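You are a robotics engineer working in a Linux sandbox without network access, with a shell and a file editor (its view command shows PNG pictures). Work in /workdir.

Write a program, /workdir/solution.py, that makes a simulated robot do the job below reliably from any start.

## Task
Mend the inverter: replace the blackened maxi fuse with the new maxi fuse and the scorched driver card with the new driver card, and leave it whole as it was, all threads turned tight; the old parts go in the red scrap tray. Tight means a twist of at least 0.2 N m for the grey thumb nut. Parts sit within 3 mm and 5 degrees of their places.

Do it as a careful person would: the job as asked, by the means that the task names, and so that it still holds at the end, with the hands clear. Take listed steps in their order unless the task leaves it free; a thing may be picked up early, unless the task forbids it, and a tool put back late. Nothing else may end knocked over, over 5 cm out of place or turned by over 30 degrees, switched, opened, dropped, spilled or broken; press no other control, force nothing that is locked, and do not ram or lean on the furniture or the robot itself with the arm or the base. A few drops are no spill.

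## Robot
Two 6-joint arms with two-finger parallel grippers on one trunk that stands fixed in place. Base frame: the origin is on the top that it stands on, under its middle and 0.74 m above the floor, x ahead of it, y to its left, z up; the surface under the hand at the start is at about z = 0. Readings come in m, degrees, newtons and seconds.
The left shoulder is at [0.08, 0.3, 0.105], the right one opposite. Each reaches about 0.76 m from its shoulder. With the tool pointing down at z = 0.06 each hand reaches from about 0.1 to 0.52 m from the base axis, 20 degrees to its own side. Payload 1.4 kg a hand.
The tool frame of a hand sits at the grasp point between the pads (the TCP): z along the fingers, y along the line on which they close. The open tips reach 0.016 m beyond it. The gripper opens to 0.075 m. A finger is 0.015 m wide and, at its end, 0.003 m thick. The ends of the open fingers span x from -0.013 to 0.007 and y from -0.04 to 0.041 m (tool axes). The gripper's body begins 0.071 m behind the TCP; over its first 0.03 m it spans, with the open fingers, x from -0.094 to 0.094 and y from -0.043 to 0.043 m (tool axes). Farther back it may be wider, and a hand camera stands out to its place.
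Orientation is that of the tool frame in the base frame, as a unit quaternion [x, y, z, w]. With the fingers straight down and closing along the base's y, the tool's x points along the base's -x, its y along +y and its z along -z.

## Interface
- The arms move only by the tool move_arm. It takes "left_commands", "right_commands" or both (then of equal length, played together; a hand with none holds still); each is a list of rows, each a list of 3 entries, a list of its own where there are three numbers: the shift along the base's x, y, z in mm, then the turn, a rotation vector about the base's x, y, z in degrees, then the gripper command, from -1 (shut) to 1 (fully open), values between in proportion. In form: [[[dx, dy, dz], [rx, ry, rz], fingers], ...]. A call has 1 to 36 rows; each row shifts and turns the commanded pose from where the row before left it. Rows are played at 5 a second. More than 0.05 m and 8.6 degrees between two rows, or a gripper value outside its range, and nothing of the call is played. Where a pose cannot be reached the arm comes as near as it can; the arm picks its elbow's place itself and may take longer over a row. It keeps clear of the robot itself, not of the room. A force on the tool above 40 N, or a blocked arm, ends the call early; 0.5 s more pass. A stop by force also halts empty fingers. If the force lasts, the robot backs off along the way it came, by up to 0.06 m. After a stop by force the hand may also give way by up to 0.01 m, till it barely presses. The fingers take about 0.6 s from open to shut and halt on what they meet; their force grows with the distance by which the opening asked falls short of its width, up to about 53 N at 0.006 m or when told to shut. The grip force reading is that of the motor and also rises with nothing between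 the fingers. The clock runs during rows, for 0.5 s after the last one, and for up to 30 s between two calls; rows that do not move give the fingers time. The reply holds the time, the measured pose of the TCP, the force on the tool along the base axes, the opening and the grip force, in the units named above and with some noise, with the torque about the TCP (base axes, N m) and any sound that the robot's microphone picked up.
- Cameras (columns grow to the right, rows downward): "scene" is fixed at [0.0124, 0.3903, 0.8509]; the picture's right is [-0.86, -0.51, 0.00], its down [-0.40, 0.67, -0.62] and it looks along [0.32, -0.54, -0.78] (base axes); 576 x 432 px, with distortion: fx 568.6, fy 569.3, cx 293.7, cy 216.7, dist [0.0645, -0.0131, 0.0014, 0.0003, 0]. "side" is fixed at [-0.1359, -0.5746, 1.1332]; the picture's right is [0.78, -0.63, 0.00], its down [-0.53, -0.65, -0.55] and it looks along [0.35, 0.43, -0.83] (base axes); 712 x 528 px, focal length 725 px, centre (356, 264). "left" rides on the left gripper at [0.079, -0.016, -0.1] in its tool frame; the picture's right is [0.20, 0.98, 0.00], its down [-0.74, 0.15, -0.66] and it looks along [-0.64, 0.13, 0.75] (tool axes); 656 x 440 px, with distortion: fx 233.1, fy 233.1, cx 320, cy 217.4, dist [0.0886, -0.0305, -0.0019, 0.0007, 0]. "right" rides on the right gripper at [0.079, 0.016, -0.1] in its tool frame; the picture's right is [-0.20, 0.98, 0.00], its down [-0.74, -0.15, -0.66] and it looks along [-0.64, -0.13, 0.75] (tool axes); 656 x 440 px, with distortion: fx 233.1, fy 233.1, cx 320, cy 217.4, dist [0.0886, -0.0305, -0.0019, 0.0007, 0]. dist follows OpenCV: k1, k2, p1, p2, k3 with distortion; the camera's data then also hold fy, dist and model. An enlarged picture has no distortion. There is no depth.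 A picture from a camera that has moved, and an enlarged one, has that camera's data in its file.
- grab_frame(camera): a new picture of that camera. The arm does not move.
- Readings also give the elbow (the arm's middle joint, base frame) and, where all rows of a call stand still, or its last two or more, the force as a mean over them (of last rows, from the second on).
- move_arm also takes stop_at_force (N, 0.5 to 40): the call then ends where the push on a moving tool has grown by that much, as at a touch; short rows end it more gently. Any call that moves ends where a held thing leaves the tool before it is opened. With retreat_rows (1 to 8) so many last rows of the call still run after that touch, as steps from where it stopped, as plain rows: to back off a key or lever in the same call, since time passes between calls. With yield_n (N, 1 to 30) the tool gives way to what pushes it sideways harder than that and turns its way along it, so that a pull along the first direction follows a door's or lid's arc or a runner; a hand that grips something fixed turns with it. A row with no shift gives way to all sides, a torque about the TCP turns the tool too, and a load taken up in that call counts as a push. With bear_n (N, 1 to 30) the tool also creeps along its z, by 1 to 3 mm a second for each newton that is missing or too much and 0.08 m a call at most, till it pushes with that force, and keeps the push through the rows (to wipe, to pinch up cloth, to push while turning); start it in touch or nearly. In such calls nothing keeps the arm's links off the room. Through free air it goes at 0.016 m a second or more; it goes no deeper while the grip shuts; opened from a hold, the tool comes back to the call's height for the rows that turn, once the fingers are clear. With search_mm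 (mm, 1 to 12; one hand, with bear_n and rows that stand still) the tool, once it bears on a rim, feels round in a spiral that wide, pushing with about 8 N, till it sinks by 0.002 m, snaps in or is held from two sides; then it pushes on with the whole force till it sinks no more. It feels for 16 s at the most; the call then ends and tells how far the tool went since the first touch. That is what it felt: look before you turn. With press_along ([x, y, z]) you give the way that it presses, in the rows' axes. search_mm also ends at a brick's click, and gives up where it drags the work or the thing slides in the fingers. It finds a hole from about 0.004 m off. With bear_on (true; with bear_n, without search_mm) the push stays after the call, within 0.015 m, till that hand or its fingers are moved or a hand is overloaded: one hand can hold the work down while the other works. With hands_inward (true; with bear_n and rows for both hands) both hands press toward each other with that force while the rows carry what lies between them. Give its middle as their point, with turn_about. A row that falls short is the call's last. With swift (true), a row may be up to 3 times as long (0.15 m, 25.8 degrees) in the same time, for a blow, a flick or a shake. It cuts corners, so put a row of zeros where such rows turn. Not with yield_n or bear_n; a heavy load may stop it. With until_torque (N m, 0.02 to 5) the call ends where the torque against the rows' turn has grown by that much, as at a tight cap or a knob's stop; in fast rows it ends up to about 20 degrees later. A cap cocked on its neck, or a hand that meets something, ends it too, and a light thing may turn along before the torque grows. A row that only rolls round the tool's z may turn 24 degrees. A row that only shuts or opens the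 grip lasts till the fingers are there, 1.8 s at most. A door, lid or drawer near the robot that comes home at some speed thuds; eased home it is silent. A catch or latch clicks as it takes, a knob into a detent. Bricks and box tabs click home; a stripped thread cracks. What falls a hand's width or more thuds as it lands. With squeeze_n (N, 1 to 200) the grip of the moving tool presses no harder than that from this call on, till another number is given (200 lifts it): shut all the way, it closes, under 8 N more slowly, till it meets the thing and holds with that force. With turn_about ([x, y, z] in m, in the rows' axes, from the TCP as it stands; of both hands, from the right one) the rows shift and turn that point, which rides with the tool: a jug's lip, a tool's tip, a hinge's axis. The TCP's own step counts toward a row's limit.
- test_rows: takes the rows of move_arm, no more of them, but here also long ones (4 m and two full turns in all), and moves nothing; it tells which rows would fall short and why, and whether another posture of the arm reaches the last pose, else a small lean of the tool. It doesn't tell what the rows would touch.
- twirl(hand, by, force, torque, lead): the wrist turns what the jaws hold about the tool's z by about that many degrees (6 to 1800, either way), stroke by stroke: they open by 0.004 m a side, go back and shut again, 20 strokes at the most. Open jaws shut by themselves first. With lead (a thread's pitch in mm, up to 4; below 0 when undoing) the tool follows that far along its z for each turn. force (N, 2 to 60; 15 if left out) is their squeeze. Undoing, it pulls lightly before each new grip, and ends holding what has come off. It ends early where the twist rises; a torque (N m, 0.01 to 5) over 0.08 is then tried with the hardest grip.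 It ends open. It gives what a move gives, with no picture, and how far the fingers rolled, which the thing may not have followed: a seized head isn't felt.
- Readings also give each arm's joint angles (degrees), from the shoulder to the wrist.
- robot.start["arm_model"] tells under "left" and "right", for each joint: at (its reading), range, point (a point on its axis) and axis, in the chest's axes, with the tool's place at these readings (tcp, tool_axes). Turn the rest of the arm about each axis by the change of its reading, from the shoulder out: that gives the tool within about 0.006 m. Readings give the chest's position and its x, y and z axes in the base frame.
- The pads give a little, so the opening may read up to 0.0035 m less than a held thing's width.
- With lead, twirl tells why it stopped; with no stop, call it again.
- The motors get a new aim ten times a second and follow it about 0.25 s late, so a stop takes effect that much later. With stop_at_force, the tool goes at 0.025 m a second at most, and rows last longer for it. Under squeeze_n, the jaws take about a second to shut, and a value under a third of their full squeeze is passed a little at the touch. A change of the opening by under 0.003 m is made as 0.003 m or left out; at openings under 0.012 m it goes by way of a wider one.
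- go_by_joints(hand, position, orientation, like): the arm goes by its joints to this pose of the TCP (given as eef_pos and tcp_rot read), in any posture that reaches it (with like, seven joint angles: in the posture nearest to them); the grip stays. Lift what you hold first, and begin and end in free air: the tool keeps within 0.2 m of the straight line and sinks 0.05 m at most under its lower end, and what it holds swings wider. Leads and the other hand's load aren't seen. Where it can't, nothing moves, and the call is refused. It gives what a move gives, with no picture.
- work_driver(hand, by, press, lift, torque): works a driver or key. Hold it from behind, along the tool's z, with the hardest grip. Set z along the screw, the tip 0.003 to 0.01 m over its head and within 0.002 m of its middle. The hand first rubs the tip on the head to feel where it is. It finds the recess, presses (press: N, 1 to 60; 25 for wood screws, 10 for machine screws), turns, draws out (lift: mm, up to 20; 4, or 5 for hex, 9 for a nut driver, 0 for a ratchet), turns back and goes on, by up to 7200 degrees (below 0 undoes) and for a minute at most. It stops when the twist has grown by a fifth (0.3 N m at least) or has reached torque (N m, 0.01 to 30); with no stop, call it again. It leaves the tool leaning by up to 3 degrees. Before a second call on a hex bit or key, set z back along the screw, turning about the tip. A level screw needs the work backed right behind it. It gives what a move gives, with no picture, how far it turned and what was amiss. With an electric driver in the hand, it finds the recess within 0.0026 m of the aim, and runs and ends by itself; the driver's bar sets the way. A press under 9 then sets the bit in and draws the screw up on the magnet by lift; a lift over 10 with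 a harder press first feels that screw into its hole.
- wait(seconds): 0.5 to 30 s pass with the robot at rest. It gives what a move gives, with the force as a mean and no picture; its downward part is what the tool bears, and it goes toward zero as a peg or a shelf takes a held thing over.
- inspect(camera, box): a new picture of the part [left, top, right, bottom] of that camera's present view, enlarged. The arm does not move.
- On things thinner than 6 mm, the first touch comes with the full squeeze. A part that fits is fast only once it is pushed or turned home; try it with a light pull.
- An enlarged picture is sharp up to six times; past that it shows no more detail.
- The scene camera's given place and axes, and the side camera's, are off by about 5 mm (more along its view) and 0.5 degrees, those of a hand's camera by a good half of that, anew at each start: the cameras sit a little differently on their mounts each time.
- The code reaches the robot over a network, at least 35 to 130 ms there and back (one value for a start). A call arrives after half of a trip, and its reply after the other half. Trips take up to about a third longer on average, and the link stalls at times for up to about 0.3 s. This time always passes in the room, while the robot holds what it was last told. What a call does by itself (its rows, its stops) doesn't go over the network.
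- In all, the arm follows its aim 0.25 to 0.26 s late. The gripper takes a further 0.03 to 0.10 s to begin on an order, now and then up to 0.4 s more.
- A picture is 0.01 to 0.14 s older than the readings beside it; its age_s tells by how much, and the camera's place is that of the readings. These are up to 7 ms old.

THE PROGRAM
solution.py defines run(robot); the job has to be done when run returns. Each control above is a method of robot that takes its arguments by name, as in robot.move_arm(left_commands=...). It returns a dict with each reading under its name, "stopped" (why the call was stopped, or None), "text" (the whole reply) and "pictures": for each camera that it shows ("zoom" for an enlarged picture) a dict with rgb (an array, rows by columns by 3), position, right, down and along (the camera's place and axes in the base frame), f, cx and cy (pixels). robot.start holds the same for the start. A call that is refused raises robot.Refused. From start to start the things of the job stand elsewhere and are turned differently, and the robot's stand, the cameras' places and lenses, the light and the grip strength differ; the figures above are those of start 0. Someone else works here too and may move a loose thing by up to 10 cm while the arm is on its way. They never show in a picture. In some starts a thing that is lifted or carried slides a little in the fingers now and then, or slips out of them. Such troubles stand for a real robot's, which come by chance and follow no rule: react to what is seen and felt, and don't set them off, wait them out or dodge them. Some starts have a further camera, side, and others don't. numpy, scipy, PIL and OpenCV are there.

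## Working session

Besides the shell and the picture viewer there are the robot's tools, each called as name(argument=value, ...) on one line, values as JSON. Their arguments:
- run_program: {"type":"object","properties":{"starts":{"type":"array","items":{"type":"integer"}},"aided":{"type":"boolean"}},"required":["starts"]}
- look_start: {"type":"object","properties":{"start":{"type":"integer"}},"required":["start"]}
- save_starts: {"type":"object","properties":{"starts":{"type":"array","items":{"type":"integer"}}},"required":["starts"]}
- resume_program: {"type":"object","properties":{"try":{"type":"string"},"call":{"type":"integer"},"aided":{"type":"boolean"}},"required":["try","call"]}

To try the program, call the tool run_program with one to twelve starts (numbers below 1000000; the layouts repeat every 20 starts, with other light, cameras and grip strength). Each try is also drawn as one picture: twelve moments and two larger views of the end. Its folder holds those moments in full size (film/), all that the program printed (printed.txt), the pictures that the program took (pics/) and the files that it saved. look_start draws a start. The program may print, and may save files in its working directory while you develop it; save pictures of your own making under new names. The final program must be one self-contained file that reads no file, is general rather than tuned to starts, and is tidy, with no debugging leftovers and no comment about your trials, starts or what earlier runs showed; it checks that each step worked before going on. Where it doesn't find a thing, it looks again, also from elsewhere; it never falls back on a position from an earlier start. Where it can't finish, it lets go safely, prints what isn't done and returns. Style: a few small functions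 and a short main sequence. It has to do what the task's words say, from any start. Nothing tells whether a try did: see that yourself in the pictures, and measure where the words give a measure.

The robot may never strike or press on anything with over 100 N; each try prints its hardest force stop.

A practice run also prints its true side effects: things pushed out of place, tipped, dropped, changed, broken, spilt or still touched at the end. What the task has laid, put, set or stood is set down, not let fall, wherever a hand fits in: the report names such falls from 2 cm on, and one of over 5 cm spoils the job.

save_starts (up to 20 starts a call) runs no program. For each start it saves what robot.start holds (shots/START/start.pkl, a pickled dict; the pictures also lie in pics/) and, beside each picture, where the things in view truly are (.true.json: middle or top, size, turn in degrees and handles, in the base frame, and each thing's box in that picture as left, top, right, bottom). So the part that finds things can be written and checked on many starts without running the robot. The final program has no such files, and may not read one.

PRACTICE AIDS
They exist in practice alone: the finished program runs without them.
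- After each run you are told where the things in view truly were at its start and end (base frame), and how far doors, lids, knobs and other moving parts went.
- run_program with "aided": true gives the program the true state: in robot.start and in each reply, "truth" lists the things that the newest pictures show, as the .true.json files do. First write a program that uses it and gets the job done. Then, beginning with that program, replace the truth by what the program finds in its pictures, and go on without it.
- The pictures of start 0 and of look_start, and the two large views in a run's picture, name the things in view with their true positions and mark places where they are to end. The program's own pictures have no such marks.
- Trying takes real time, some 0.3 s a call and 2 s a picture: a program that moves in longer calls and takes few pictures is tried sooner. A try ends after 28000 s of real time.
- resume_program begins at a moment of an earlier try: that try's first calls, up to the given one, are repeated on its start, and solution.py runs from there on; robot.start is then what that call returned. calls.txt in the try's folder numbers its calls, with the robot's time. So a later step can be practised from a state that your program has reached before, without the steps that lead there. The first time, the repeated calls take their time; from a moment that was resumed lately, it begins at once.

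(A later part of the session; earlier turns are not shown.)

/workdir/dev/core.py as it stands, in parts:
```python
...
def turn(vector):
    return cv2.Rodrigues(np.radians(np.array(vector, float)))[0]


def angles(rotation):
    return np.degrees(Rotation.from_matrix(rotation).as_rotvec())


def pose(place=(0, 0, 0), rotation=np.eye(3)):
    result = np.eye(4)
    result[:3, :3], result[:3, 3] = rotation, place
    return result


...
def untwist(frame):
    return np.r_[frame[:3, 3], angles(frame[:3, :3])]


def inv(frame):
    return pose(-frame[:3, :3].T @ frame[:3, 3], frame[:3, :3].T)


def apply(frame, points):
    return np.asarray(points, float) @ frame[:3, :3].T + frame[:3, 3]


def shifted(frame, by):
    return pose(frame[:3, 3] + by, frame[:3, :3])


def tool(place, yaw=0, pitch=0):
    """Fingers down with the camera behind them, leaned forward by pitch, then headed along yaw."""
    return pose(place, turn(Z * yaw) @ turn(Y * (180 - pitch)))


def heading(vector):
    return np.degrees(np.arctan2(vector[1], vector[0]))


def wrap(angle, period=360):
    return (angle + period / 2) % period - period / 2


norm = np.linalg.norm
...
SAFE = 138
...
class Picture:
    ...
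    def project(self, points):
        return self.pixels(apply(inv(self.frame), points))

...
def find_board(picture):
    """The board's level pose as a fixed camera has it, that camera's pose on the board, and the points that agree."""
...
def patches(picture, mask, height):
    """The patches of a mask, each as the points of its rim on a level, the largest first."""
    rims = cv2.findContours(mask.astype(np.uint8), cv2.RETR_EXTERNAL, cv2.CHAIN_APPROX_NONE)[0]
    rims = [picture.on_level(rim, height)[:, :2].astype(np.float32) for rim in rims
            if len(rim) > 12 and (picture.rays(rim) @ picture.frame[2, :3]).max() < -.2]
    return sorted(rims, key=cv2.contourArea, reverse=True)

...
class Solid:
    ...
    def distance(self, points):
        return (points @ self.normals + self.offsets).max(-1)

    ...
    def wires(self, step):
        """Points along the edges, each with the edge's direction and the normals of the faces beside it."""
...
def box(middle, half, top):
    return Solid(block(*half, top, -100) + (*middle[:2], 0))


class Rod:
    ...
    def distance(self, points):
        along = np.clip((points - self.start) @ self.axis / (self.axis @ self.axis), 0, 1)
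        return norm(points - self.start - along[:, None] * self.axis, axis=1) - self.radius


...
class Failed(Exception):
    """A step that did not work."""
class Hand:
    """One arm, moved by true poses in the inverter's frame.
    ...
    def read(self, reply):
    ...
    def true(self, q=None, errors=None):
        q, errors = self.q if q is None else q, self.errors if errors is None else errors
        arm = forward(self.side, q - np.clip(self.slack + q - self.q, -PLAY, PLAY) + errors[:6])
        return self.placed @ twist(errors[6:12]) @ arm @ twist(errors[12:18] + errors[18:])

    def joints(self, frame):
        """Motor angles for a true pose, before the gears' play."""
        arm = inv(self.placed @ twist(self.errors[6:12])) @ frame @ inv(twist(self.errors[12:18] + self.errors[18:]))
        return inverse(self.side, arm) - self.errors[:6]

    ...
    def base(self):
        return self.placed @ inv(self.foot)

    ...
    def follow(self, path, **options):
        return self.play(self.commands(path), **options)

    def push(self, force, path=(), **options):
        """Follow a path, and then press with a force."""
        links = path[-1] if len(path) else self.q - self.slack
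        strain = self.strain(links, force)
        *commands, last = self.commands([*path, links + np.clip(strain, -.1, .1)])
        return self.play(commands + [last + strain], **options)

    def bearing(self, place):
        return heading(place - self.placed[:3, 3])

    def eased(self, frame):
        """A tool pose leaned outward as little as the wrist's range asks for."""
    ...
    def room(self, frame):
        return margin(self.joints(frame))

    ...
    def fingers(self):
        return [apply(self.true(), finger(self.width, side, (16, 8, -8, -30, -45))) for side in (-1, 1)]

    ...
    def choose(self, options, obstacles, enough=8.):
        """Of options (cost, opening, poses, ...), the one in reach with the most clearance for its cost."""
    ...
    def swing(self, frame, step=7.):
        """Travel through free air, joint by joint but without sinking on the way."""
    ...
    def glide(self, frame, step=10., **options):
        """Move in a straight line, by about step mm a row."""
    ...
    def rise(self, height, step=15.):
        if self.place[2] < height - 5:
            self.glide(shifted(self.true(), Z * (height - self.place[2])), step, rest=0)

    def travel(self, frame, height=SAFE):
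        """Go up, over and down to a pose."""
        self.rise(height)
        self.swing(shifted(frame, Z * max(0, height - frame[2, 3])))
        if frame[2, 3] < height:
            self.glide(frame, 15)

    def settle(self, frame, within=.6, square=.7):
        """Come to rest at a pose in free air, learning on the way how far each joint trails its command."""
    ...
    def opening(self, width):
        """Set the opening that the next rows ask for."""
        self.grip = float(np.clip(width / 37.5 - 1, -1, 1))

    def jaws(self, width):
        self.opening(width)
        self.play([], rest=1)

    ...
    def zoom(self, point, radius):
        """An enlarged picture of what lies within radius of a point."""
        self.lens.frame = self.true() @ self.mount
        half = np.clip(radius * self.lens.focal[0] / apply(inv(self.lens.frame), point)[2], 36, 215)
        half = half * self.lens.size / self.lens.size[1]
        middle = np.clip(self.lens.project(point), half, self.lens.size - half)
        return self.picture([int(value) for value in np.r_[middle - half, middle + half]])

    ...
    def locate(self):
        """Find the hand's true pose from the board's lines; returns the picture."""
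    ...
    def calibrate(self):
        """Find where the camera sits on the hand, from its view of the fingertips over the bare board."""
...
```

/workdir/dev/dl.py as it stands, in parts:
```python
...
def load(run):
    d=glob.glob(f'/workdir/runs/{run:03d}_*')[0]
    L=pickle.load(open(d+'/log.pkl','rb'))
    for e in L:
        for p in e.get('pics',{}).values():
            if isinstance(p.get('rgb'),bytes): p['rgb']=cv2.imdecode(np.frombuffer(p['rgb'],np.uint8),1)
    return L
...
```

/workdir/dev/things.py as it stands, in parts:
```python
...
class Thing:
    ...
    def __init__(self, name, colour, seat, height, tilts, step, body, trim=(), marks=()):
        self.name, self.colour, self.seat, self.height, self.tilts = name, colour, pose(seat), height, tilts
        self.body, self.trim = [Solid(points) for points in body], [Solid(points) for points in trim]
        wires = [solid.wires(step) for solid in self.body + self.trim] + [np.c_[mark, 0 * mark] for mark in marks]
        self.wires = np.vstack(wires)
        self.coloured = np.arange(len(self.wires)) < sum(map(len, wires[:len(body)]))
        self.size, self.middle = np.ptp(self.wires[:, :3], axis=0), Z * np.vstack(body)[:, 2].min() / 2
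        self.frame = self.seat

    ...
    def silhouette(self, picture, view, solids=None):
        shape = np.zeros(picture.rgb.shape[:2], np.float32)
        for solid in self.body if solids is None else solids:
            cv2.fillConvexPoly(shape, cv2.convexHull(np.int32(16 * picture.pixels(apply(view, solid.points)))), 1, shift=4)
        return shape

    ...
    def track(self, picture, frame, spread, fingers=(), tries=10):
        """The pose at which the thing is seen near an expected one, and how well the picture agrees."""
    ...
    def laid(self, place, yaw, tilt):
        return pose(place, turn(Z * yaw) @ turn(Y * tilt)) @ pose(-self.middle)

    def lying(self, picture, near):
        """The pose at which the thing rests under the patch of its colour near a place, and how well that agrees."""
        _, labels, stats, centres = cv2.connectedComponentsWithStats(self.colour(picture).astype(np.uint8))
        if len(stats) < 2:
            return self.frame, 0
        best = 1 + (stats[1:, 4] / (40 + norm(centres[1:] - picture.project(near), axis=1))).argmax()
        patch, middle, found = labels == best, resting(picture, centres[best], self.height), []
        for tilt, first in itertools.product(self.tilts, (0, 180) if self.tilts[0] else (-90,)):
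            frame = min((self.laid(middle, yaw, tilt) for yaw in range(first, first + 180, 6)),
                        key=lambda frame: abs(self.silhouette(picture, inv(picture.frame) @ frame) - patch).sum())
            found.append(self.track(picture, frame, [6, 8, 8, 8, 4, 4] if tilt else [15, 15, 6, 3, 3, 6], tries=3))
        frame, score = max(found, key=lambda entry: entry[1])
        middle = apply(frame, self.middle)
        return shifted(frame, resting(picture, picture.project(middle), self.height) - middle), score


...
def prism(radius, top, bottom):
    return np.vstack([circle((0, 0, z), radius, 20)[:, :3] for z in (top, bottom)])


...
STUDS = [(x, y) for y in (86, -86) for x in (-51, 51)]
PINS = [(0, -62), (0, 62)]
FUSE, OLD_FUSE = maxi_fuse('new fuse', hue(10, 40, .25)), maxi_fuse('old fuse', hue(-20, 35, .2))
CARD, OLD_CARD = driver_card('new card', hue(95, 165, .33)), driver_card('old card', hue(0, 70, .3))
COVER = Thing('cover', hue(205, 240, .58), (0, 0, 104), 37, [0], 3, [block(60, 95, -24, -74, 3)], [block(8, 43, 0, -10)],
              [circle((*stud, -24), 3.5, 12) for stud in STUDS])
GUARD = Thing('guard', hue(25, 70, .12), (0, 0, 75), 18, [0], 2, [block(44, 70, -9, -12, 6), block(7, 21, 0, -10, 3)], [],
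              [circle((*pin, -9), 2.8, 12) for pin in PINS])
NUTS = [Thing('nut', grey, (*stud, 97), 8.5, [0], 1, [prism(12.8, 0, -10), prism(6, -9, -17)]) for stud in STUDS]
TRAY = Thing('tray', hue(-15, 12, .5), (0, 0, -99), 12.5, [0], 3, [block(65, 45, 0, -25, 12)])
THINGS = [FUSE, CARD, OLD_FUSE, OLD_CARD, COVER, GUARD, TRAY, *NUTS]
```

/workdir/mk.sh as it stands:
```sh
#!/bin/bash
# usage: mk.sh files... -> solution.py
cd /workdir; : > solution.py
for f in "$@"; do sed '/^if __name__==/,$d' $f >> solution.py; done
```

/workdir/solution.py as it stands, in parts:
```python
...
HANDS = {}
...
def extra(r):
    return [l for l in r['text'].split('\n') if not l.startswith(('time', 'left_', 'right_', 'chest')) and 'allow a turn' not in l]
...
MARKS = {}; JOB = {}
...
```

View /tmp/m.png

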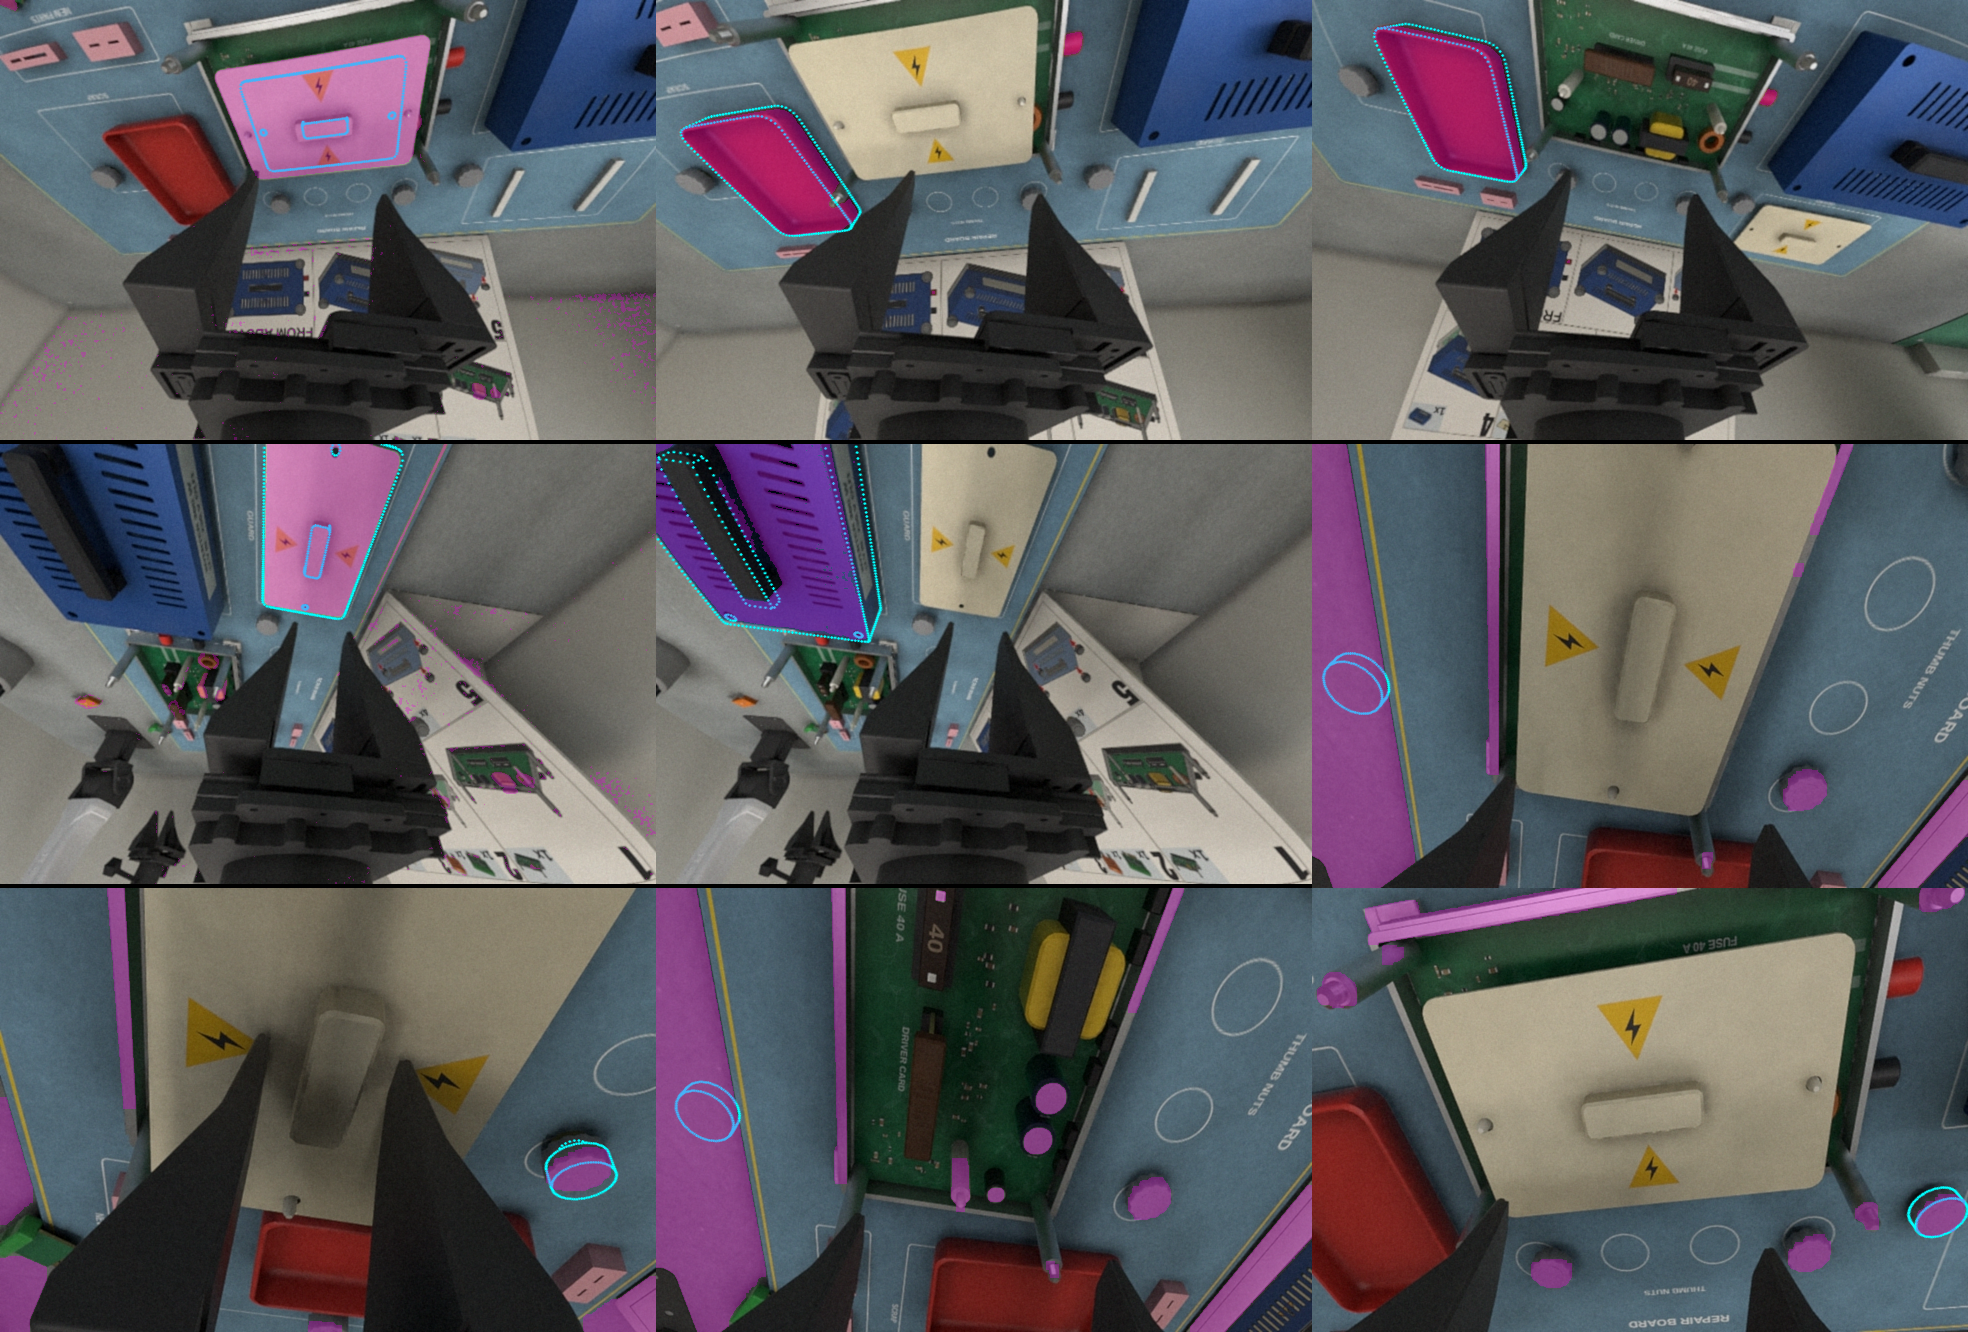

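```bash
cd /workdir; python3 - <<'E'
s=open('dev/things.py').read()
s=s.replace('''        best = 1 + (stats[1:, 4] / (40 + norm(centres[1:] - picture.project(near), axis=1))).argmax()
''','''        area = self.silhouette(picture, inv(picture.frame) @ self.laid(near, 0, self.tilts[0])).sum() + 1
        best = 1 + (abs(np.log(stats[1:, 4] / area)) + norm(centres[1:] - picture.project(near), axis=1) / area ** .5 / 3).argmin()
''')
s=s.replace("[prism(12.8, 0, -10), prism(6, -9, -17)])","[prism(12.4, 0, -3)], [prism(12.8, -2, -10), prism(6, -9, -17)])")
s=s.replace("self.size, self.middle = np.ptp(self.wires[:, :3], axis=0), Z * np.vstack(body)[:, 2].min() / 2","self.size, self.middle = np.ptp(self.wires[:, :3], axis=0), Z * np.vstack(body)[:, 2].min() / 2")
s=s.replace("(*stud, 97), 8.5, [0]","(*stud, 97), 15.5, [0]")
open('dev/things.py','w').write(s)
E
cat > dev/job.py <<'E'

GROUND = [box((0, 0), (900, 900), -7), box((50, 0), (162, 382), 2), box((330, 0), (90, 300), 99)]
FIXTURES = ([box((x, y), half, 22) for x in (-62, 177) for y, half in ((-165, (9, 19)), (-240, (5, 25)))]
            + [box((138, 245), (35, 50), 20), box((0, 5), (63, 104), 32), box((27, 0), (22, 75), 52)]
            + [box(pin, (4, 4), 72) for pin in PINS])
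PILLARS = [box(stud, (4, 4), 87) for stud in STUDS]
PARKING = {COVER: (-12, 245, 82), GUARD: (138, 245, 32)}


def obstacles(*apart):
    return [thing for thing in GROUND + FIXTURES + PILLARS + THINGS if thing not in apart]

# ---------------------------------------------------------------- looking


def withdraw(hand):
    """Park an arm at its own side."""
    frame = hand.base @ tool((150, -500 * hand.side, 150), -65 * hand.side, 10)
    if norm(hand.place - frame[:3, 3]) > 40:
        hand.travel(frame)


def see(hand, thing, spread, tries=8):
    """Look closely for a thing near the pose that it is thought to have, and correct that pose."""
    picture = hand.zoom(thing.place, .5 * norm(thing.size) + 2.5 * max(spread[:3]))
    frame, score = thing.track(picture, thing.frame, spread, hand.fingers() + hand.other.fingers(), tries)
    if score > .3:
        thing.frame = frame
        if hand.load is thing:
            hand.held = inv(hand.true()) @ frame
    return score > .3


def hover(hand, place):
    """Look down on a place, with the board in view if that can be."""
    toward = heading(np.array([110, np.clip(place[1], -250, 250), 0]) - place)
    options = [(abs(wrap(yaw - toward)) / 30 + height / 25, 75, [hand.eased(tool((*place[:2], level), yaw)) for level in (height, SAFE)])
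               for yaw in hand.bearing(place) + np.arange(-100, 101, 20) for height in (place[2] + 70, place[2] + 100, SAFE + 20)]
    hand.opening(75)
    hand.travel(hand.choose(options, obstacles(), 20)[1][0])
    return hand.locate()


def views(hand):
    """Pictures of the table: from the hand where it is, from the fixed cameras, and from the hand at other places."""
    yield hand.picture()
    for name in ('scene', 'side'):
        if name in hand.robot.start['pictures']:
            picture = Picture(hand.robot.grab_frame(camera=name)['pictures'][name])
            picture.frame = hand.base @ picture.frame
            yield picture
    for x, y in ((330, -200), (200, -60), (130, -480), (300, -420)):
        place = apply(hand.base, (x, y * hand.side, 170))
        hand.travel(tool(place, hand.bearing(place)))
        yield hand.locate()


def sightings(hand, thing):
    """Places where a thing may lie: where it was last, then wherever a patch of its colour and size shows."""
    if thing.place[2] > -20:
        yield thing.place
    area = np.prod(np.sort(thing.size)[1:])
    for picture in views(hand):
        for rim in patches(picture, thing.colour(picture), thing.height + 6):
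            place = np.r_[rim.mean(0), thing.height + 6]
            if .12 < cv2.contourArea(rim) / area < 2.5 and place[0] < 225 and hand.room(hand.eased(tool(place, hand.bearing(place)))) > 0:
                yield place


def find(hand, thing):
    """Find how a loose thing lies."""
    tried = []
    for place in sightings(hand, thing):
        if all(norm(place - other) > 25 for other in tried) and len(tried) < 10:
            tried.append(place)
            hover(hand, place)
            frame, score = thing.lying(hand.zoom(place, .5 * norm(thing.size) + 22), place)
            if score > .4:
                thing.frame = frame
                return
    raise Failed(f'the {thing.name} is not to be seen')

# ---------------------------------------------------------------- taking and setting down


def close_on(hand, thing, width, opening=0):
    hand.jaws(opening)
    if abs(hand.width - width + .8) > 2.5:
        raise Failed(f'the fingers have missed the {thing.name}')
    hand.load, hand.held, hand.span = thing, inv(hand.true()) @ thing.frame, hand.width


def release(hand, by=18):
    hand.load = None
    hand.jaws(hand.width + by)


def check_load(hand):
    if hand.width < hand.span - 2.5:
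        thing, hand.load = hand.load, None
        thing.frame = shifted(thing.frame, Z * (thing.height + 8 - thing.place[2]))
        raise Failed(f'the {thing.name} has slipped from the fingers')


def reach_for(hand, thing, grip, opening, back=30.):
    """Bring the open fingers round a thing, after looking from close by that it is still there."""
    hand.opening(opening)
    hand.travel(shifted(grip, Z * back))
    hand.locate()
    before, middle = thing.frame, thing.place
    if not see(hand, thing, [5, 5, 5, 3, 3, 3]) or norm(thing.place - middle) > 15:
        thing.frame = before
        return False
    yaw = angles(thing.frame[:3, :3] @ before[:3, :3].T)[2] * (thing not in NUTS)
    grip = pose(thing.place, turn(Z * yaw)) @ shifted(grip, -middle)
    hand.glide(shifted(grip, Z * 18))
    hand.settle(shifted(grip, Z * 18), 1, 1.2)
    hand.glide(grip, 5)
    hand.settle(grip, 1.2, 2)
    return True


def take(hand, thing, grips):
    """Grip a loose thing. grips(thing) gives the ways to do so, as (cost, opening, poses, width)."""
    for _ in range(4):
        opening, (grip, *_), width = hand.choose(grips(thing), obstacles(thing), 6)
        if reach_for(hand, thing, grip, opening):
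            return close_on(hand, thing, width)
        find(hand, thing)
    raise Failed(f'the {thing.name} does not stay in its place')


def carry(hand, frame, over):
    """Carry the load to a height over a pose, then look where the hand is and how the load sits in it."""
    height = max(SAFE, 105 + hand.place[2] - apply(hand.load.frame, hand.load.wires[:, :3])[:, 2].min())
    hand.travel(shifted(frame, Z * over) @ inv(hand.held), height)
    check_load(hand)
    hand.locate()
    see(hand, hand.load, [3, 3, 3, 3, 3, 3], 4)


def set_down(hand, frame):
    carry(hand, frame, 16)
    target = hand.eased(frame @ inv(hand.held))
    hand.settle(shifted(target, Z * 16), 2, 2)
    hand.glide(shifted(target, -Z * 2), 4)
    check_load(hand)
    hand.load.frame = shifted(frame, (hand.load.place - apply(frame, hand.load.middle)) * (X + Y))
    release(hand)
    hand.rise(SAFE)

# ---------------------------------------------------------------- the nuts


def on_knob(top, yaw):
    """The tool's pose on a nut. Its lean puts the wrist right above the nut."""
    return tool(top - 5 * Z, yaw, 15) @ pose(-8 * Z)


def headings(hand, top):
    """The headings, from least to greatest, through which the hand can turn a nut."""
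    def reach(sense):
        return list(itertools.takewhile(lambda yaw: hand.room(on_knob(top, yaw)) > 4, hand.bearing(top) + sense * np.arange(0, 130, 2)))[-1]
    return reach(-1), reach(1)


def stroke(hand, top, start, end, step=21.):
    return [hand.joints(on_knob(top, yaw)) for yaw in np.linspace(start, end, int(abs(end - start) / step) + 2)[1:]]


def nearest(hands, thing):
    hand = min(hands, key=lambda hand: norm(thing.seat[:3, 3] - hand.placed[:3, 3]))
    withdraw(hand.other)
    return hand


def comes_free(hand, path=()):
    """Follow a path and pull lightly; whether the nut comes along."""
    height = hand.place[2]
    hand.push(6 * Z, path, swift=True, rest=1)
    return hand.place[2] > height + 4.5 and hand.squeeze > 8


def free_spot(hand, nut):
    reserved = [box(PARKING[thing], thing.size[:2] / 2 + 25, 60) for thing in PARKING]
    options = []
    for x, y in itertools.product((118, 150, 90, -92), range(-364, 365, 28)):
        top = np.array((x, y, 25.))
        if min(thing.distance(top) for thing in obstacles(nut, *GROUND) + reserved) > 30:
            options.append((norm(top - (118, nut.seat[1, 3], 25)) / 25, 46, [on_knob(top, hand.bearing(top))], top))
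    return hand.choose(options, obstacles(nut, *GROUND), 12)[-1]


def unscrew(hands, nut):
    hand, top = nearest(hands, nut), nut.frame[:3, 3].copy()
    first, last = headings(hand, top)
    hand.opening(44)
    hand.travel(on_knob(top + 40 * Z, (first + last) / 2))
    hand.locate()
    hand.swing(on_knob(top + 24 * Z, first))
    hand.locate()
    hand.settle(on_knob(top + 24 * Z, first), 1.5, 1.5)
    hand.glide(on_knob(top, first), 6)
    for _ in range(20):
        hand.settle(on_knob(top, first), 1.5, 2.5)
        hand.jaws(22)
        if comes_free(hand, stroke(hand, top + .6 * Z, first, last)):
            break
        top[2] = min(top[2] + (last - first) / 360, 103)
        hand.jaws(44)
        hand.follow(stroke(hand, top, last, first), swift=True, rest=1)
    else:
        raise Failed('a nut does not come off')
    nut.frame = hand.true() @ inv(on_knob(0 * Z, 0))
    close_on(hand, nut, 25.8, 20)
    hand.rise(SAFE)
    spot = free_spot(hand, nut)
    set_down(hand, pose(spot, turn(Z * hand.bearing(spot))))

# ---------------------------------------------------------------- the cover and the guard


def by_handle(thing):
    """Ways to grip the cover or the guard, so that it reaches both its seat and its parking place."""
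    width, depth = (16, 0) if thing is COVER else (13.5, 7.5)
    for yaw, pitch in itertools.product((-90, 90), range(0, 41, 5)):
        grip = tool(Z * depth, yaw, pitch)
        frames = [thing.frame, thing.seat, shifted(thing.seat, Z * 68), pose(PARKING[thing]), pose(PARKING[thing] + 60 * Z)]
        yield abs(pitch - 12) / 10, width + 20, [frame @ grip for frame in frames], width


def lift_off(hand, thing):
    withdraw(hand.other)
    take(hand, thing, by_handle)
    hand.glide(shifted(hand.true(), Z * (68 if thing is COVER else 45)), 5)
    set_down(hand, pose(PARKING[thing]))

# ---------------------------------------------------------------- the start


def get_ready(robot):
    """Find the board, and calibrate each hand's camera and joints on it."""
    board, _, count = find_board(Picture(robot.start['pictures']['scene']))
    left, right = Hand(robot, 'left'), Hand(robot, 'right')
    for hand, other in ((left, right), (right, left)):
        hand.placed, hand.other = inv(board) @ hand.foot, other
    for hand in (left, right):
        for x, y, yaw in ((300, 380, 50), (280, 420, 70), (330, 330, 20), (200, 450, 80)):
            hand.swing(hand.base @ tool((x, -y * hand.side, 130), -yaw * hand.side))
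            if hand.calibrate():
                break
        hand.opening(75)
        hand.swing(hand.base @ tool((330, -250 * hand.side, 150), 10 * hand.side))
        hand.locate()
    return left, right


def survey(hand):
    withdraw(hand.other)
    for thing in (TRAY, FUSE, CARD):
        find(hand, thing)


def plan(left, right):
    for thing in (FUSE, CARD):
        thing.frame = TRAY.seat
    return [('look round', survey, right),
            *[('take a nut off', unscrew, (left, right), nut) for nut in NUTS],
            ('take the cover off', lift_off, left, COVER),
            ('take the guard off', lift_off, left, GUARD)]
E
cat > dev/dbg.py <<'E'

# ---- development only
import pickle, time, builtins, traceback, glob
np.set_printoptions(precision=1, suppress=True, linewidth=220)
LOG = []; HANDS = {}; MARKS = {}; JOB = {}; DEPTH = [0]
TRACE = open('trace.txt', 'w', buffering=1)
def print(*a, **k): builtins.print(*a, file=TRACE, **k)
def say(*a): builtins.print(*a); print(*a)
class Spy:
    def __init__(s, robot):
        s._r = robot; s.start = robot.start; s.Refused = robot.Refused; s.n = 0; s.tag = ''; s.last = robot.start
    def __getattr__(s, name):
        def call(**kw):
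            try: r = getattr(s._r, name)(**kw)
            except s.Refused as ex: s.n += 1; print(s.n, 'REFUSED', name, str(ex)[:200]); raise
            s.n += 1
            if 'time' in r: s.last = r
            e = {k: v for k, v in r.items() if k != 'pictures'}
            e['pics'] = {c: dict(p, rgb=cv2.imencode('.png', p['rgb'])[1].tobytes()) for c, p in r.get('pictures', {}).items()}
            e.update(call=name, kw=kw, n=s.n, tag=s.tag, hands={k: dict(true=h.true(), mount=h.mount, q=h.q, width=h.width, command=h.command, band=h.band) for k, h in HANDS.items()})
            x = [l for l in r.get('text', '').split('\n') if l and not l.startswith(('time', 'left_', 'right_', 'chest', 'stops so far')) and 'allow a turn' not in l]
            if x and name not in ('grab_frame', 'inspect'): print(s.n, '!!', name, ' | '.join(x)[:260])
            LOG.append(e)
            return r
        return call
def show(h, note='', target=None):
    T = h.true(); s = f'{h.robot.n} {note} {h.name[0]} p{T[:3,3]}'
    if target is not None: s += f' e{(T[:3,3]-target[:3,3])}{angles(T[:3,:3]@target[:3,:3].T)}'
    print(s, 'F', h.force, 'lag', h.command - h.q, 'w %.1f' % h.width, h.squeeze)
def thing(robot, name): return [t for t in robot.last.get('truth', []) if name in t['name']]
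def truth(robot, name):
    return [np.round(1000 * np.array(t.get('centre', t.get('top'))) - JOB['origin'], 1).tolist() + [t['yaw'], t.get('tilt')] for t in thing(robot, name)]
def traced(cls, name, after):
    f = getattr(cls, name)
    def g(s, *a, **k):
        DEPTH[0] += 1
        try: r = f(s, *a, **k)
        finally: DEPTH[0] -= 1
        after(s, r, *a, **k); return r
    setattr(cls, name, g)
traced(Hand, '__init__', lambda h, r, *a: HANDS.update({h.name: h}))
traced(Hand, 'locate', lambda h, r: print(h.robot.n, 'fix', h.name[0], h.count, h.surprise))
traced(Hand, 'calibrate', lambda h, r: print(h.robot.n, 'cal', r, h.cal.round(2).tolist()))
traced(Hand, 'settle', lambda h, r, f, *a, **k: show(h, f'settle {r}', h.eased(f)))
traced(Hand, 'glide', lambda h, r, f, *a, **k: DEPTH[0] or show(h, 'glide', h.eased(f)))
traced(Hand, 'travel', lambda h, r, f, *a, **k: show(h, 'travel', h.eased(f)))
traced(Hand, 'push', lambda h, r, f, *a, **k: show(h, f'push {np.array(f)}'))
traced(Hand, 'jaws', lambda h, r, w: show(h, f'jaws {w:.0f}'))
traced(Hand, 'choose', lambda h, r, *a, **k: print('chose gap %.1f' % h.gap, r[0], 'yaw %.0f pitch %.0f' % (heading(r[1][0][:3, 1]) - 90, np.degrees(np.arcsin(-r[1][0][2, 0])) * -1), r[1][0][:3, 3], r[2:] if len(r) > 2 and np.ndim(r[2]) < 2 else ''))
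def _seen(t, r, picture, f, *a, **k):
    if DEPTH[0]: return
    LOG[-1]['seen'] = (THINGS.index(t), r[0], picture.frame, r[1], f); f = f if np.ndim(f) == 2 else pose(f)
    print(LOG[-1]['n'], 'seen', t.name, '%.2f' % r[1], untwist(r[0]), 'change', apply(r[0], t.middle) - apply(f, t.middle), angles(r[0][:3, :3] @ f[:3, :3].T))
traced(Thing, 'track', _seen); traced(Thing, 'lying', _seen)
def state():
    ix = lambda t: None if t is None else THINGS.index(t)
    return pickle.dumps(({k: {a: (ix(b) if a == 'load' else b) for a, b in h.__dict__.items() if a not in ('robot', 'lens', 'reply', 'other')} for k, h in HANDS.items()},
                         [{a: b for a, b in t.__dict__.items() if a in ('frame', 'seat')} for t in THINGS], JOB))
def mark(robot, label=''):
    MARKS[robot.n] = state(); print('==== mark', robot.n, label, 't=%.0f' % robot.last['time'])
def dump(robot):
    MARKS[robot.n] = state(); pickle.dump(LOG, open('log.pkl', 'wb')); pickle.dump(MARKS, open('marks.pkl', 'wb'))
def load_state(robot):
    """Find the mark that matches the resumed moment."""
    t = robot.start['time']
    for d in sorted(glob.glob('/workdir/runs/*/marks.pkl'), reverse=True):
        for n, blob in pickle.load(open(d, 'rb')).items():
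            try: hs, ths, job = pickle.loads(blob)
            except ValueError: continue
            if all(abs(h['q'] - Hand(robot, k).q).max() < .06 for k, h in hs.items()) and abs(job.get('time', t) - t) < 60:
                say('resumed', d, n); return n, hs, ths, job
def resume(robot):
    n, hs, ths, job = load_state(robot); robot.n = n; JOB.update(job)
    for k in hs:
        h = Hand.__new__(Hand); h.__dict__.update(hs[k]); h.robot = robot; HANDS[k] = h
        h.load = None if h.load is None else THINGS[h.load]
        h.lens = Picture(robot._r.grab_frame(camera=k)['pictures'][k]); robot.n += 1; h.read(robot.start)
    HANDS['left'].other, HANDS['right'].other = HANDS['right'], HANDS['left']
    return ths
def develop(robot, last=99, extra=None):
    robot = Spy(robot)
    try:
        if robot.start['time'] > 1:
            robot.start = dict(robot.start); pics = {}
            for c in ('left', 'right', 'scene'): pics[c] = robot._r.grab_frame(camera=c)['pictures'][c]
            robot.start['pictures'] = pics
            ths = resume(robot); robot.n += 3; L, R = HANDS['left'], HANDS['right']; steps = plan(L, R)
            for t, d in zip(THINGS, ths): t.__dict__.update(d)
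        else:
            L, R = get_ready(robot); steps = plan(L, R); JOB['step'] = 0
            JOB['origin'] = np.round(-L.base[:3, 3] / 25) * 25
        for k in range(JOB['step'], min(last, len(steps))):
            JOB['step'] = k; JOB['time'] = robot.last['time']; mark(robot, f'step {k} {steps[k][0]}')
            (globals().get('attempt') or (lambda hands, f, *a: f(*a)))((L, R), *steps[k][1:])
            JOB['step'] = k + 1
        JOB['time'] = robot.last['time']; mark(robot, 'end')
        if extra: extra(robot, L, R)
        say('done', robot.n, robot.last['time'])
    except Exception as ex:
        print(traceback.format_exc()); say('FAILED step', JOB.get('step'), 'call', robot.n, repr(ex)[:200])
    finally: JOB['time'] = robot.last['time']; dump(robot)
E
cat > dev/r.py <<'E'
def run(robot): develop(robot)
E
./mk.sh dev/core.py dev/things.py dev/job.py dev/dbg.py dev/r.py; python3 -m pyflakes solution.py 2>/dev/null | head; cd /tmp; python3 -c "
import sys; sys.path.insert(0,'/workdir'); import solution"
```

```text
(no output)
```

```bash
cd /workdir; sed -i 's/np.degrees(np.arcsin(-r\[1\]\[0\]\[2, 0\])) \* -1/np.degrees(np.arcsin(-r[1][0][2, 0]))/' dev/dbg.py; ./mk.sh dev/core.py dev/things.py dev/job.py dev/dbg.py dev/r.py
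```

```text
(no output)
```

run_program(starts=[19,3,1,2], aided=true)

```text
start 19: the program ran to its end; ended at 690 s after 433 calls; force stops 0; side effects: none; picture: runs/019_start19/film.png
truly, at the start (base frame, m): inverter guard middle [0.275, 0.0, 0.069], turned -90.0 degrees; inverter cover middle [0.275, 0.0, 0.067], turned -90.0 degrees; new maxi fuse middle [0.064, -0.123, 0.005], turned 30.0 degrees; new driver card middle [0.16, -0.229, 0.012], turned -122.0 degrees; grey thumb nut middle [0.224, 0.086, 0.088], turned -90.0 degrees; grey thumb nut middle [0.326, 0.086, 0.088], turned -90.0 degrees; grey thumb nut middle [0.223, -0.086, 0.088], turned -90.0 degrees; grey thumb nut middle [0.326, -0.086, 0.088], turned -90.0 degrees; inv scrap top [0.338, -0.172, 0.012], turned -178.0 degrees; red scrap tray middle [0.338, -0.172, 0.021], turned -178.0 degrees; repair kit board middle [0.325, 0.0, 0.011], turned -90.0 degrees; inverter chassis middle [0.275, 0.006, 0.048], turned -90.0 degrees; inverter leaflet middle [0.593, 0.0, 0.133], turned -90.0 degrees
truly, at the end (base frame, m): inverter guard middle [0.412, 0.245, 0.022], turned -90.0 degrees; inverter cover middle [0.258, 0.247, 0.045], turned -90.0 degrees; new maxi fuse middle [0.064, -0.123, 0.005], turned 30.0 degrees; new driver card middle [0.158, -0.228, 0.011], turned -120.0 degrees; grey thumb nut middle [0.391, 0.084, 0.017], turned -104.0 degrees; grey thumb nut middle [0.424, 0.056, 0.017], turned -116.0 degrees; grey thumb nut middle [0.391, -0.083, 0.017], turned -137.0 degrees; grey thumb nut middle [0.421, -0.059, 0.017], turned -118.0 degrees; blackened maxi fuse middle [0.251, 0.03, 0.038], turned -90.0 degrees; scorched driver card middle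 [0.253, -0.024, 0.041], turned -90.0 degrees; inv scrap top [0.338, -0.172, 0.012], turned -178.0 degrees; repair kit board middle [0.325, 0.0, 0.011], turned -90.0 degrees; inverter chassis middle [0.275, 0.006, 0.048], turned -90.0 degrees; inverter leaflet middle [0.593, 0.0, 0.133], turned -90.0 degrees; red scrap tray middle [0.338, -0.172, 0.021], turned -178.0 degrees
done 433 690.4

start 3: the program ran to its end; ended at 692 s after 441 calls; force stops 2, the hardest at 40 N; side effects: inv base was pushed out of place; picture: runs/019_start3/film.png
truly, at the start (base frame, m): inverter guard middle [0.325, 0.25, 0.069], turned -90.0 degrees; inverter cover middle [0.325, 0.25, 0.067], turned -90.0 degrees; new maxi fuse middle [0.14, 0.119, 0.005], turned -22.0 degrees; new driver card middle [0.116, -0.05, 0.004], turned 82.0 degrees; grey thumb nut middle [0.273, 0.336, 0.088], turned -90.0 degrees; grey thumb nut middle [0.376, 0.337, 0.088], turned -90.0 degrees; grey thumb nut middle [0.273, 0.164, 0.088], turned -90.0 degrees; grey thumb nut middle [0.376, 0.164, 0.088], turned -90.0 degrees; inv scrap top [0.367, 0.074, 0.012], turned -5.0 degrees; inverter chassis middle [0.325, 0.257, 0.048], turned -90.0 degrees; repair kit board middle [0.375, 0.25, 0.011], turned -90.0 degrees; red scrap tray middle [0.367, 0.074, 0.021], turned -5.0 degrees; inverter leaflet middle [0.643, 0.25, 0.133], turned -90.0 degrees
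truly, at the end (base frame, m): inverter guard middle [0.424, 0.245, 0.069], turned -25.0 degrees; inverter cover middle [0.424, 0.244, 0.067], turned -25.0 degrees; new maxi fuse middle [0.14, 0.119, 0.005], turned -22.0 degrees; new driver card middle [0.116, -0.05, 0.004], turned 82.0 degrees; grey thumb nut middle [0.433, 0.358, 0.017], turned -122.0 degrees; grey thumb nut middle [0.47, 0.305, 0.017], turned -147.0 degrees; grey thumb nut middle [0.48, 0.161, 0.092], turned -77.0 degrees; grey thumb nut middle [0.524, 0.254, 0.088], turned -25.0 degrees; inv scrap top [0.367, 0.074, 0.012], turned -5.0 degrees; red scrap tray middle [0.367, 0.074, 0.021], turned -5.0 degrees; inverter chassis middle [0.418, 0.247, 0.048], turned -25.0 degrees; repair kit board middle [0.375, 0.25, 0.011], turned -90.0 degrees; inverter leaflet middle [0.643, 0.25, 0.133], turned -90.0 degrees
FAILED step 4 call 441 Failed('a nut does not come off')

start 1: the program ran to its end; ended at 629 s after 412 calls; force stops 0; side effects: none; picture: runs/019_start1/film.png
truly, at the start (base frame, m): inverter guard middle [0.325, -0.05, 0.069], turned -90.0 degrees; inverter cover middle [0.325, -0.05, 0.067], turned -90.0 degrees; new maxi fuse middle [0.29, -0.186, 0.013], turned 96.0 degrees; new driver card middle [0.261, -0.348, 0.012], turned -106.0 degrees; grey thumb nut middle [0.274, 0.036, 0.088], turned -90.0 degrees; grey thumb nut middle [0.376, 0.036, 0.088], turned -90.0 degrees; grey thumb nut middle [0.273, -0.136, 0.088], turned -90.0 degrees; grey thumb nut middle [0.376, -0.136, 0.088], turned -90.0 degrees; inv scrap top [0.409, -0.252, 0.012], turned 118.0 degrees; red scrap tray middle [0.409, -0.252, 0.021], turned 118.0 degrees; repair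 kit board middle [0.375, -0.05, 0.011], turned -90.0 degrees; inverter chassis middle [0.325, -0.044, 0.048], turned -90.0 degrees; inverter leaflet middle [0.643, -0.05, 0.133], turned -90.0 degrees
truly, at the end (base frame, m): inverter guard middle [0.46, 0.195, 0.022], turned -90.0 degrees; inverter cover middle [0.305, 0.198, 0.045], turned -90.0 degrees; new maxi fuse middle [0.29, -0.186, 0.013], turned 96.0 degrees; new driver card middle [0.261, -0.348, 0.012], turned -106.0 degrees; grey thumb nut middle [0.44, 0.036, 0.017], turned -109.0 degrees; grey thumb nut middle [0.474, 0.005, 0.017], turned -158.0 degrees; grey thumb nut middle [0.438, -0.138, 0.017], turned -138.0 degrees; grey thumb nut middle [0.48, -0.104, 0.017], turned -142.0 degrees; blackened maxi fuse middle [0.301, -0.02, 0.038], turned -90.0 degrees; scorched driver card middle [0.303, -0.074, 0.041], turned -90.0 degrees; inv scrap top [0.409, -0.252, 0.012], turned 118.0 degrees; repair kit board middle [0.375, -0.05, 0.011], turned -90.0 degrees; inverter chassis middle [0.325, -0.043, 0.048], turned -90.0 degrees; inverter leaflet middle [0.643, -0.05, 0.133], turned -90.0 degrees; red scrap tray middle [0.409, -0.252, 0.021], turned 118.0 degrees
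done 412 628.8

start 2: the program ran to its end; ended at 18 s after 20 calls; force stops 0; side effects: none; picture: runs/019_start2/film.png
truly, at the start (base frame, m): inverter guard middle [0.325, 0.1, 0.069], turned -90.0 degrees; inverter cover middle [0.325, 0.1, 0.067], turned -90.0 degrees; new maxi fuse middle [0.232, -0.064, 0.013], turned -56.0 degrees; new driver card middle [0.258, -0.218, 0.012], turned 12.0 degrees; grey thumb nut middle [0.274, 0.186, 0.088], turned -90.0 degrees; grey thumb nut middle [0.376, 0.186, 0.088], turned -90.0 degrees; grey thumb nut middle [0.273, 0.014, 0.088], turned -90.0 degrees; grey thumb nut middle [0.376, 0.014, 0.088], turned -90.0 degrees; inv scrap top [0.381, -0.074, 0.012], turned -88.0 degrees; inverter chassis middle [0.325, 0.106, 0.048], turned -90.0 degrees; repair kit board middle [0.375, 0.1, 0.011], turned -90.0 degrees; red scrap tray middle [0.381, -0.074, 0.021], turned -88.0 degrees; inverter leaflet middle [0.643, 0.1, 0.133], turned -90.0 degrees
truly, at the end (base frame, m): inverter guard middle [0.325, 0.1, 0.069], turned -90.0 degrees; inverter cover middle [0.325, 0.1, 0.067], turned -90.0 degrees; new maxi fuse middle [0.232, -0.064, 0.013], turned -56.0 degrees; new driver card middle [0.258, -0.218, 0.012], turned 12.0 degrees; grey thumb nut middle [0.274, 0.186, 0.088], turned -90.0 degrees; grey thumb nut middle [0.376, 0.186, 0.088], turned -90.0 degrees; grey thumb nut middle [0.273, 0.014, 0.088], turned -90.0 degrees; grey thumb nut middle [0.376, 0.014, 0.088], turned -90.0 degrees; inv scrap top [0.381, -0.074, 0.012], turned -88.0 degrees; red scrap tray middle [0.381, -0.074, 0.021], turned -88.0 degrees; inverter chassis middle [0.325, 0.106, 0.048], turned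 -90.0 degrees; repair kit board middle [0.375, 0.1, 0.011], turned -90.0 degrees
FAILED step 0 call 20 Failed('the right hand has no room')
```

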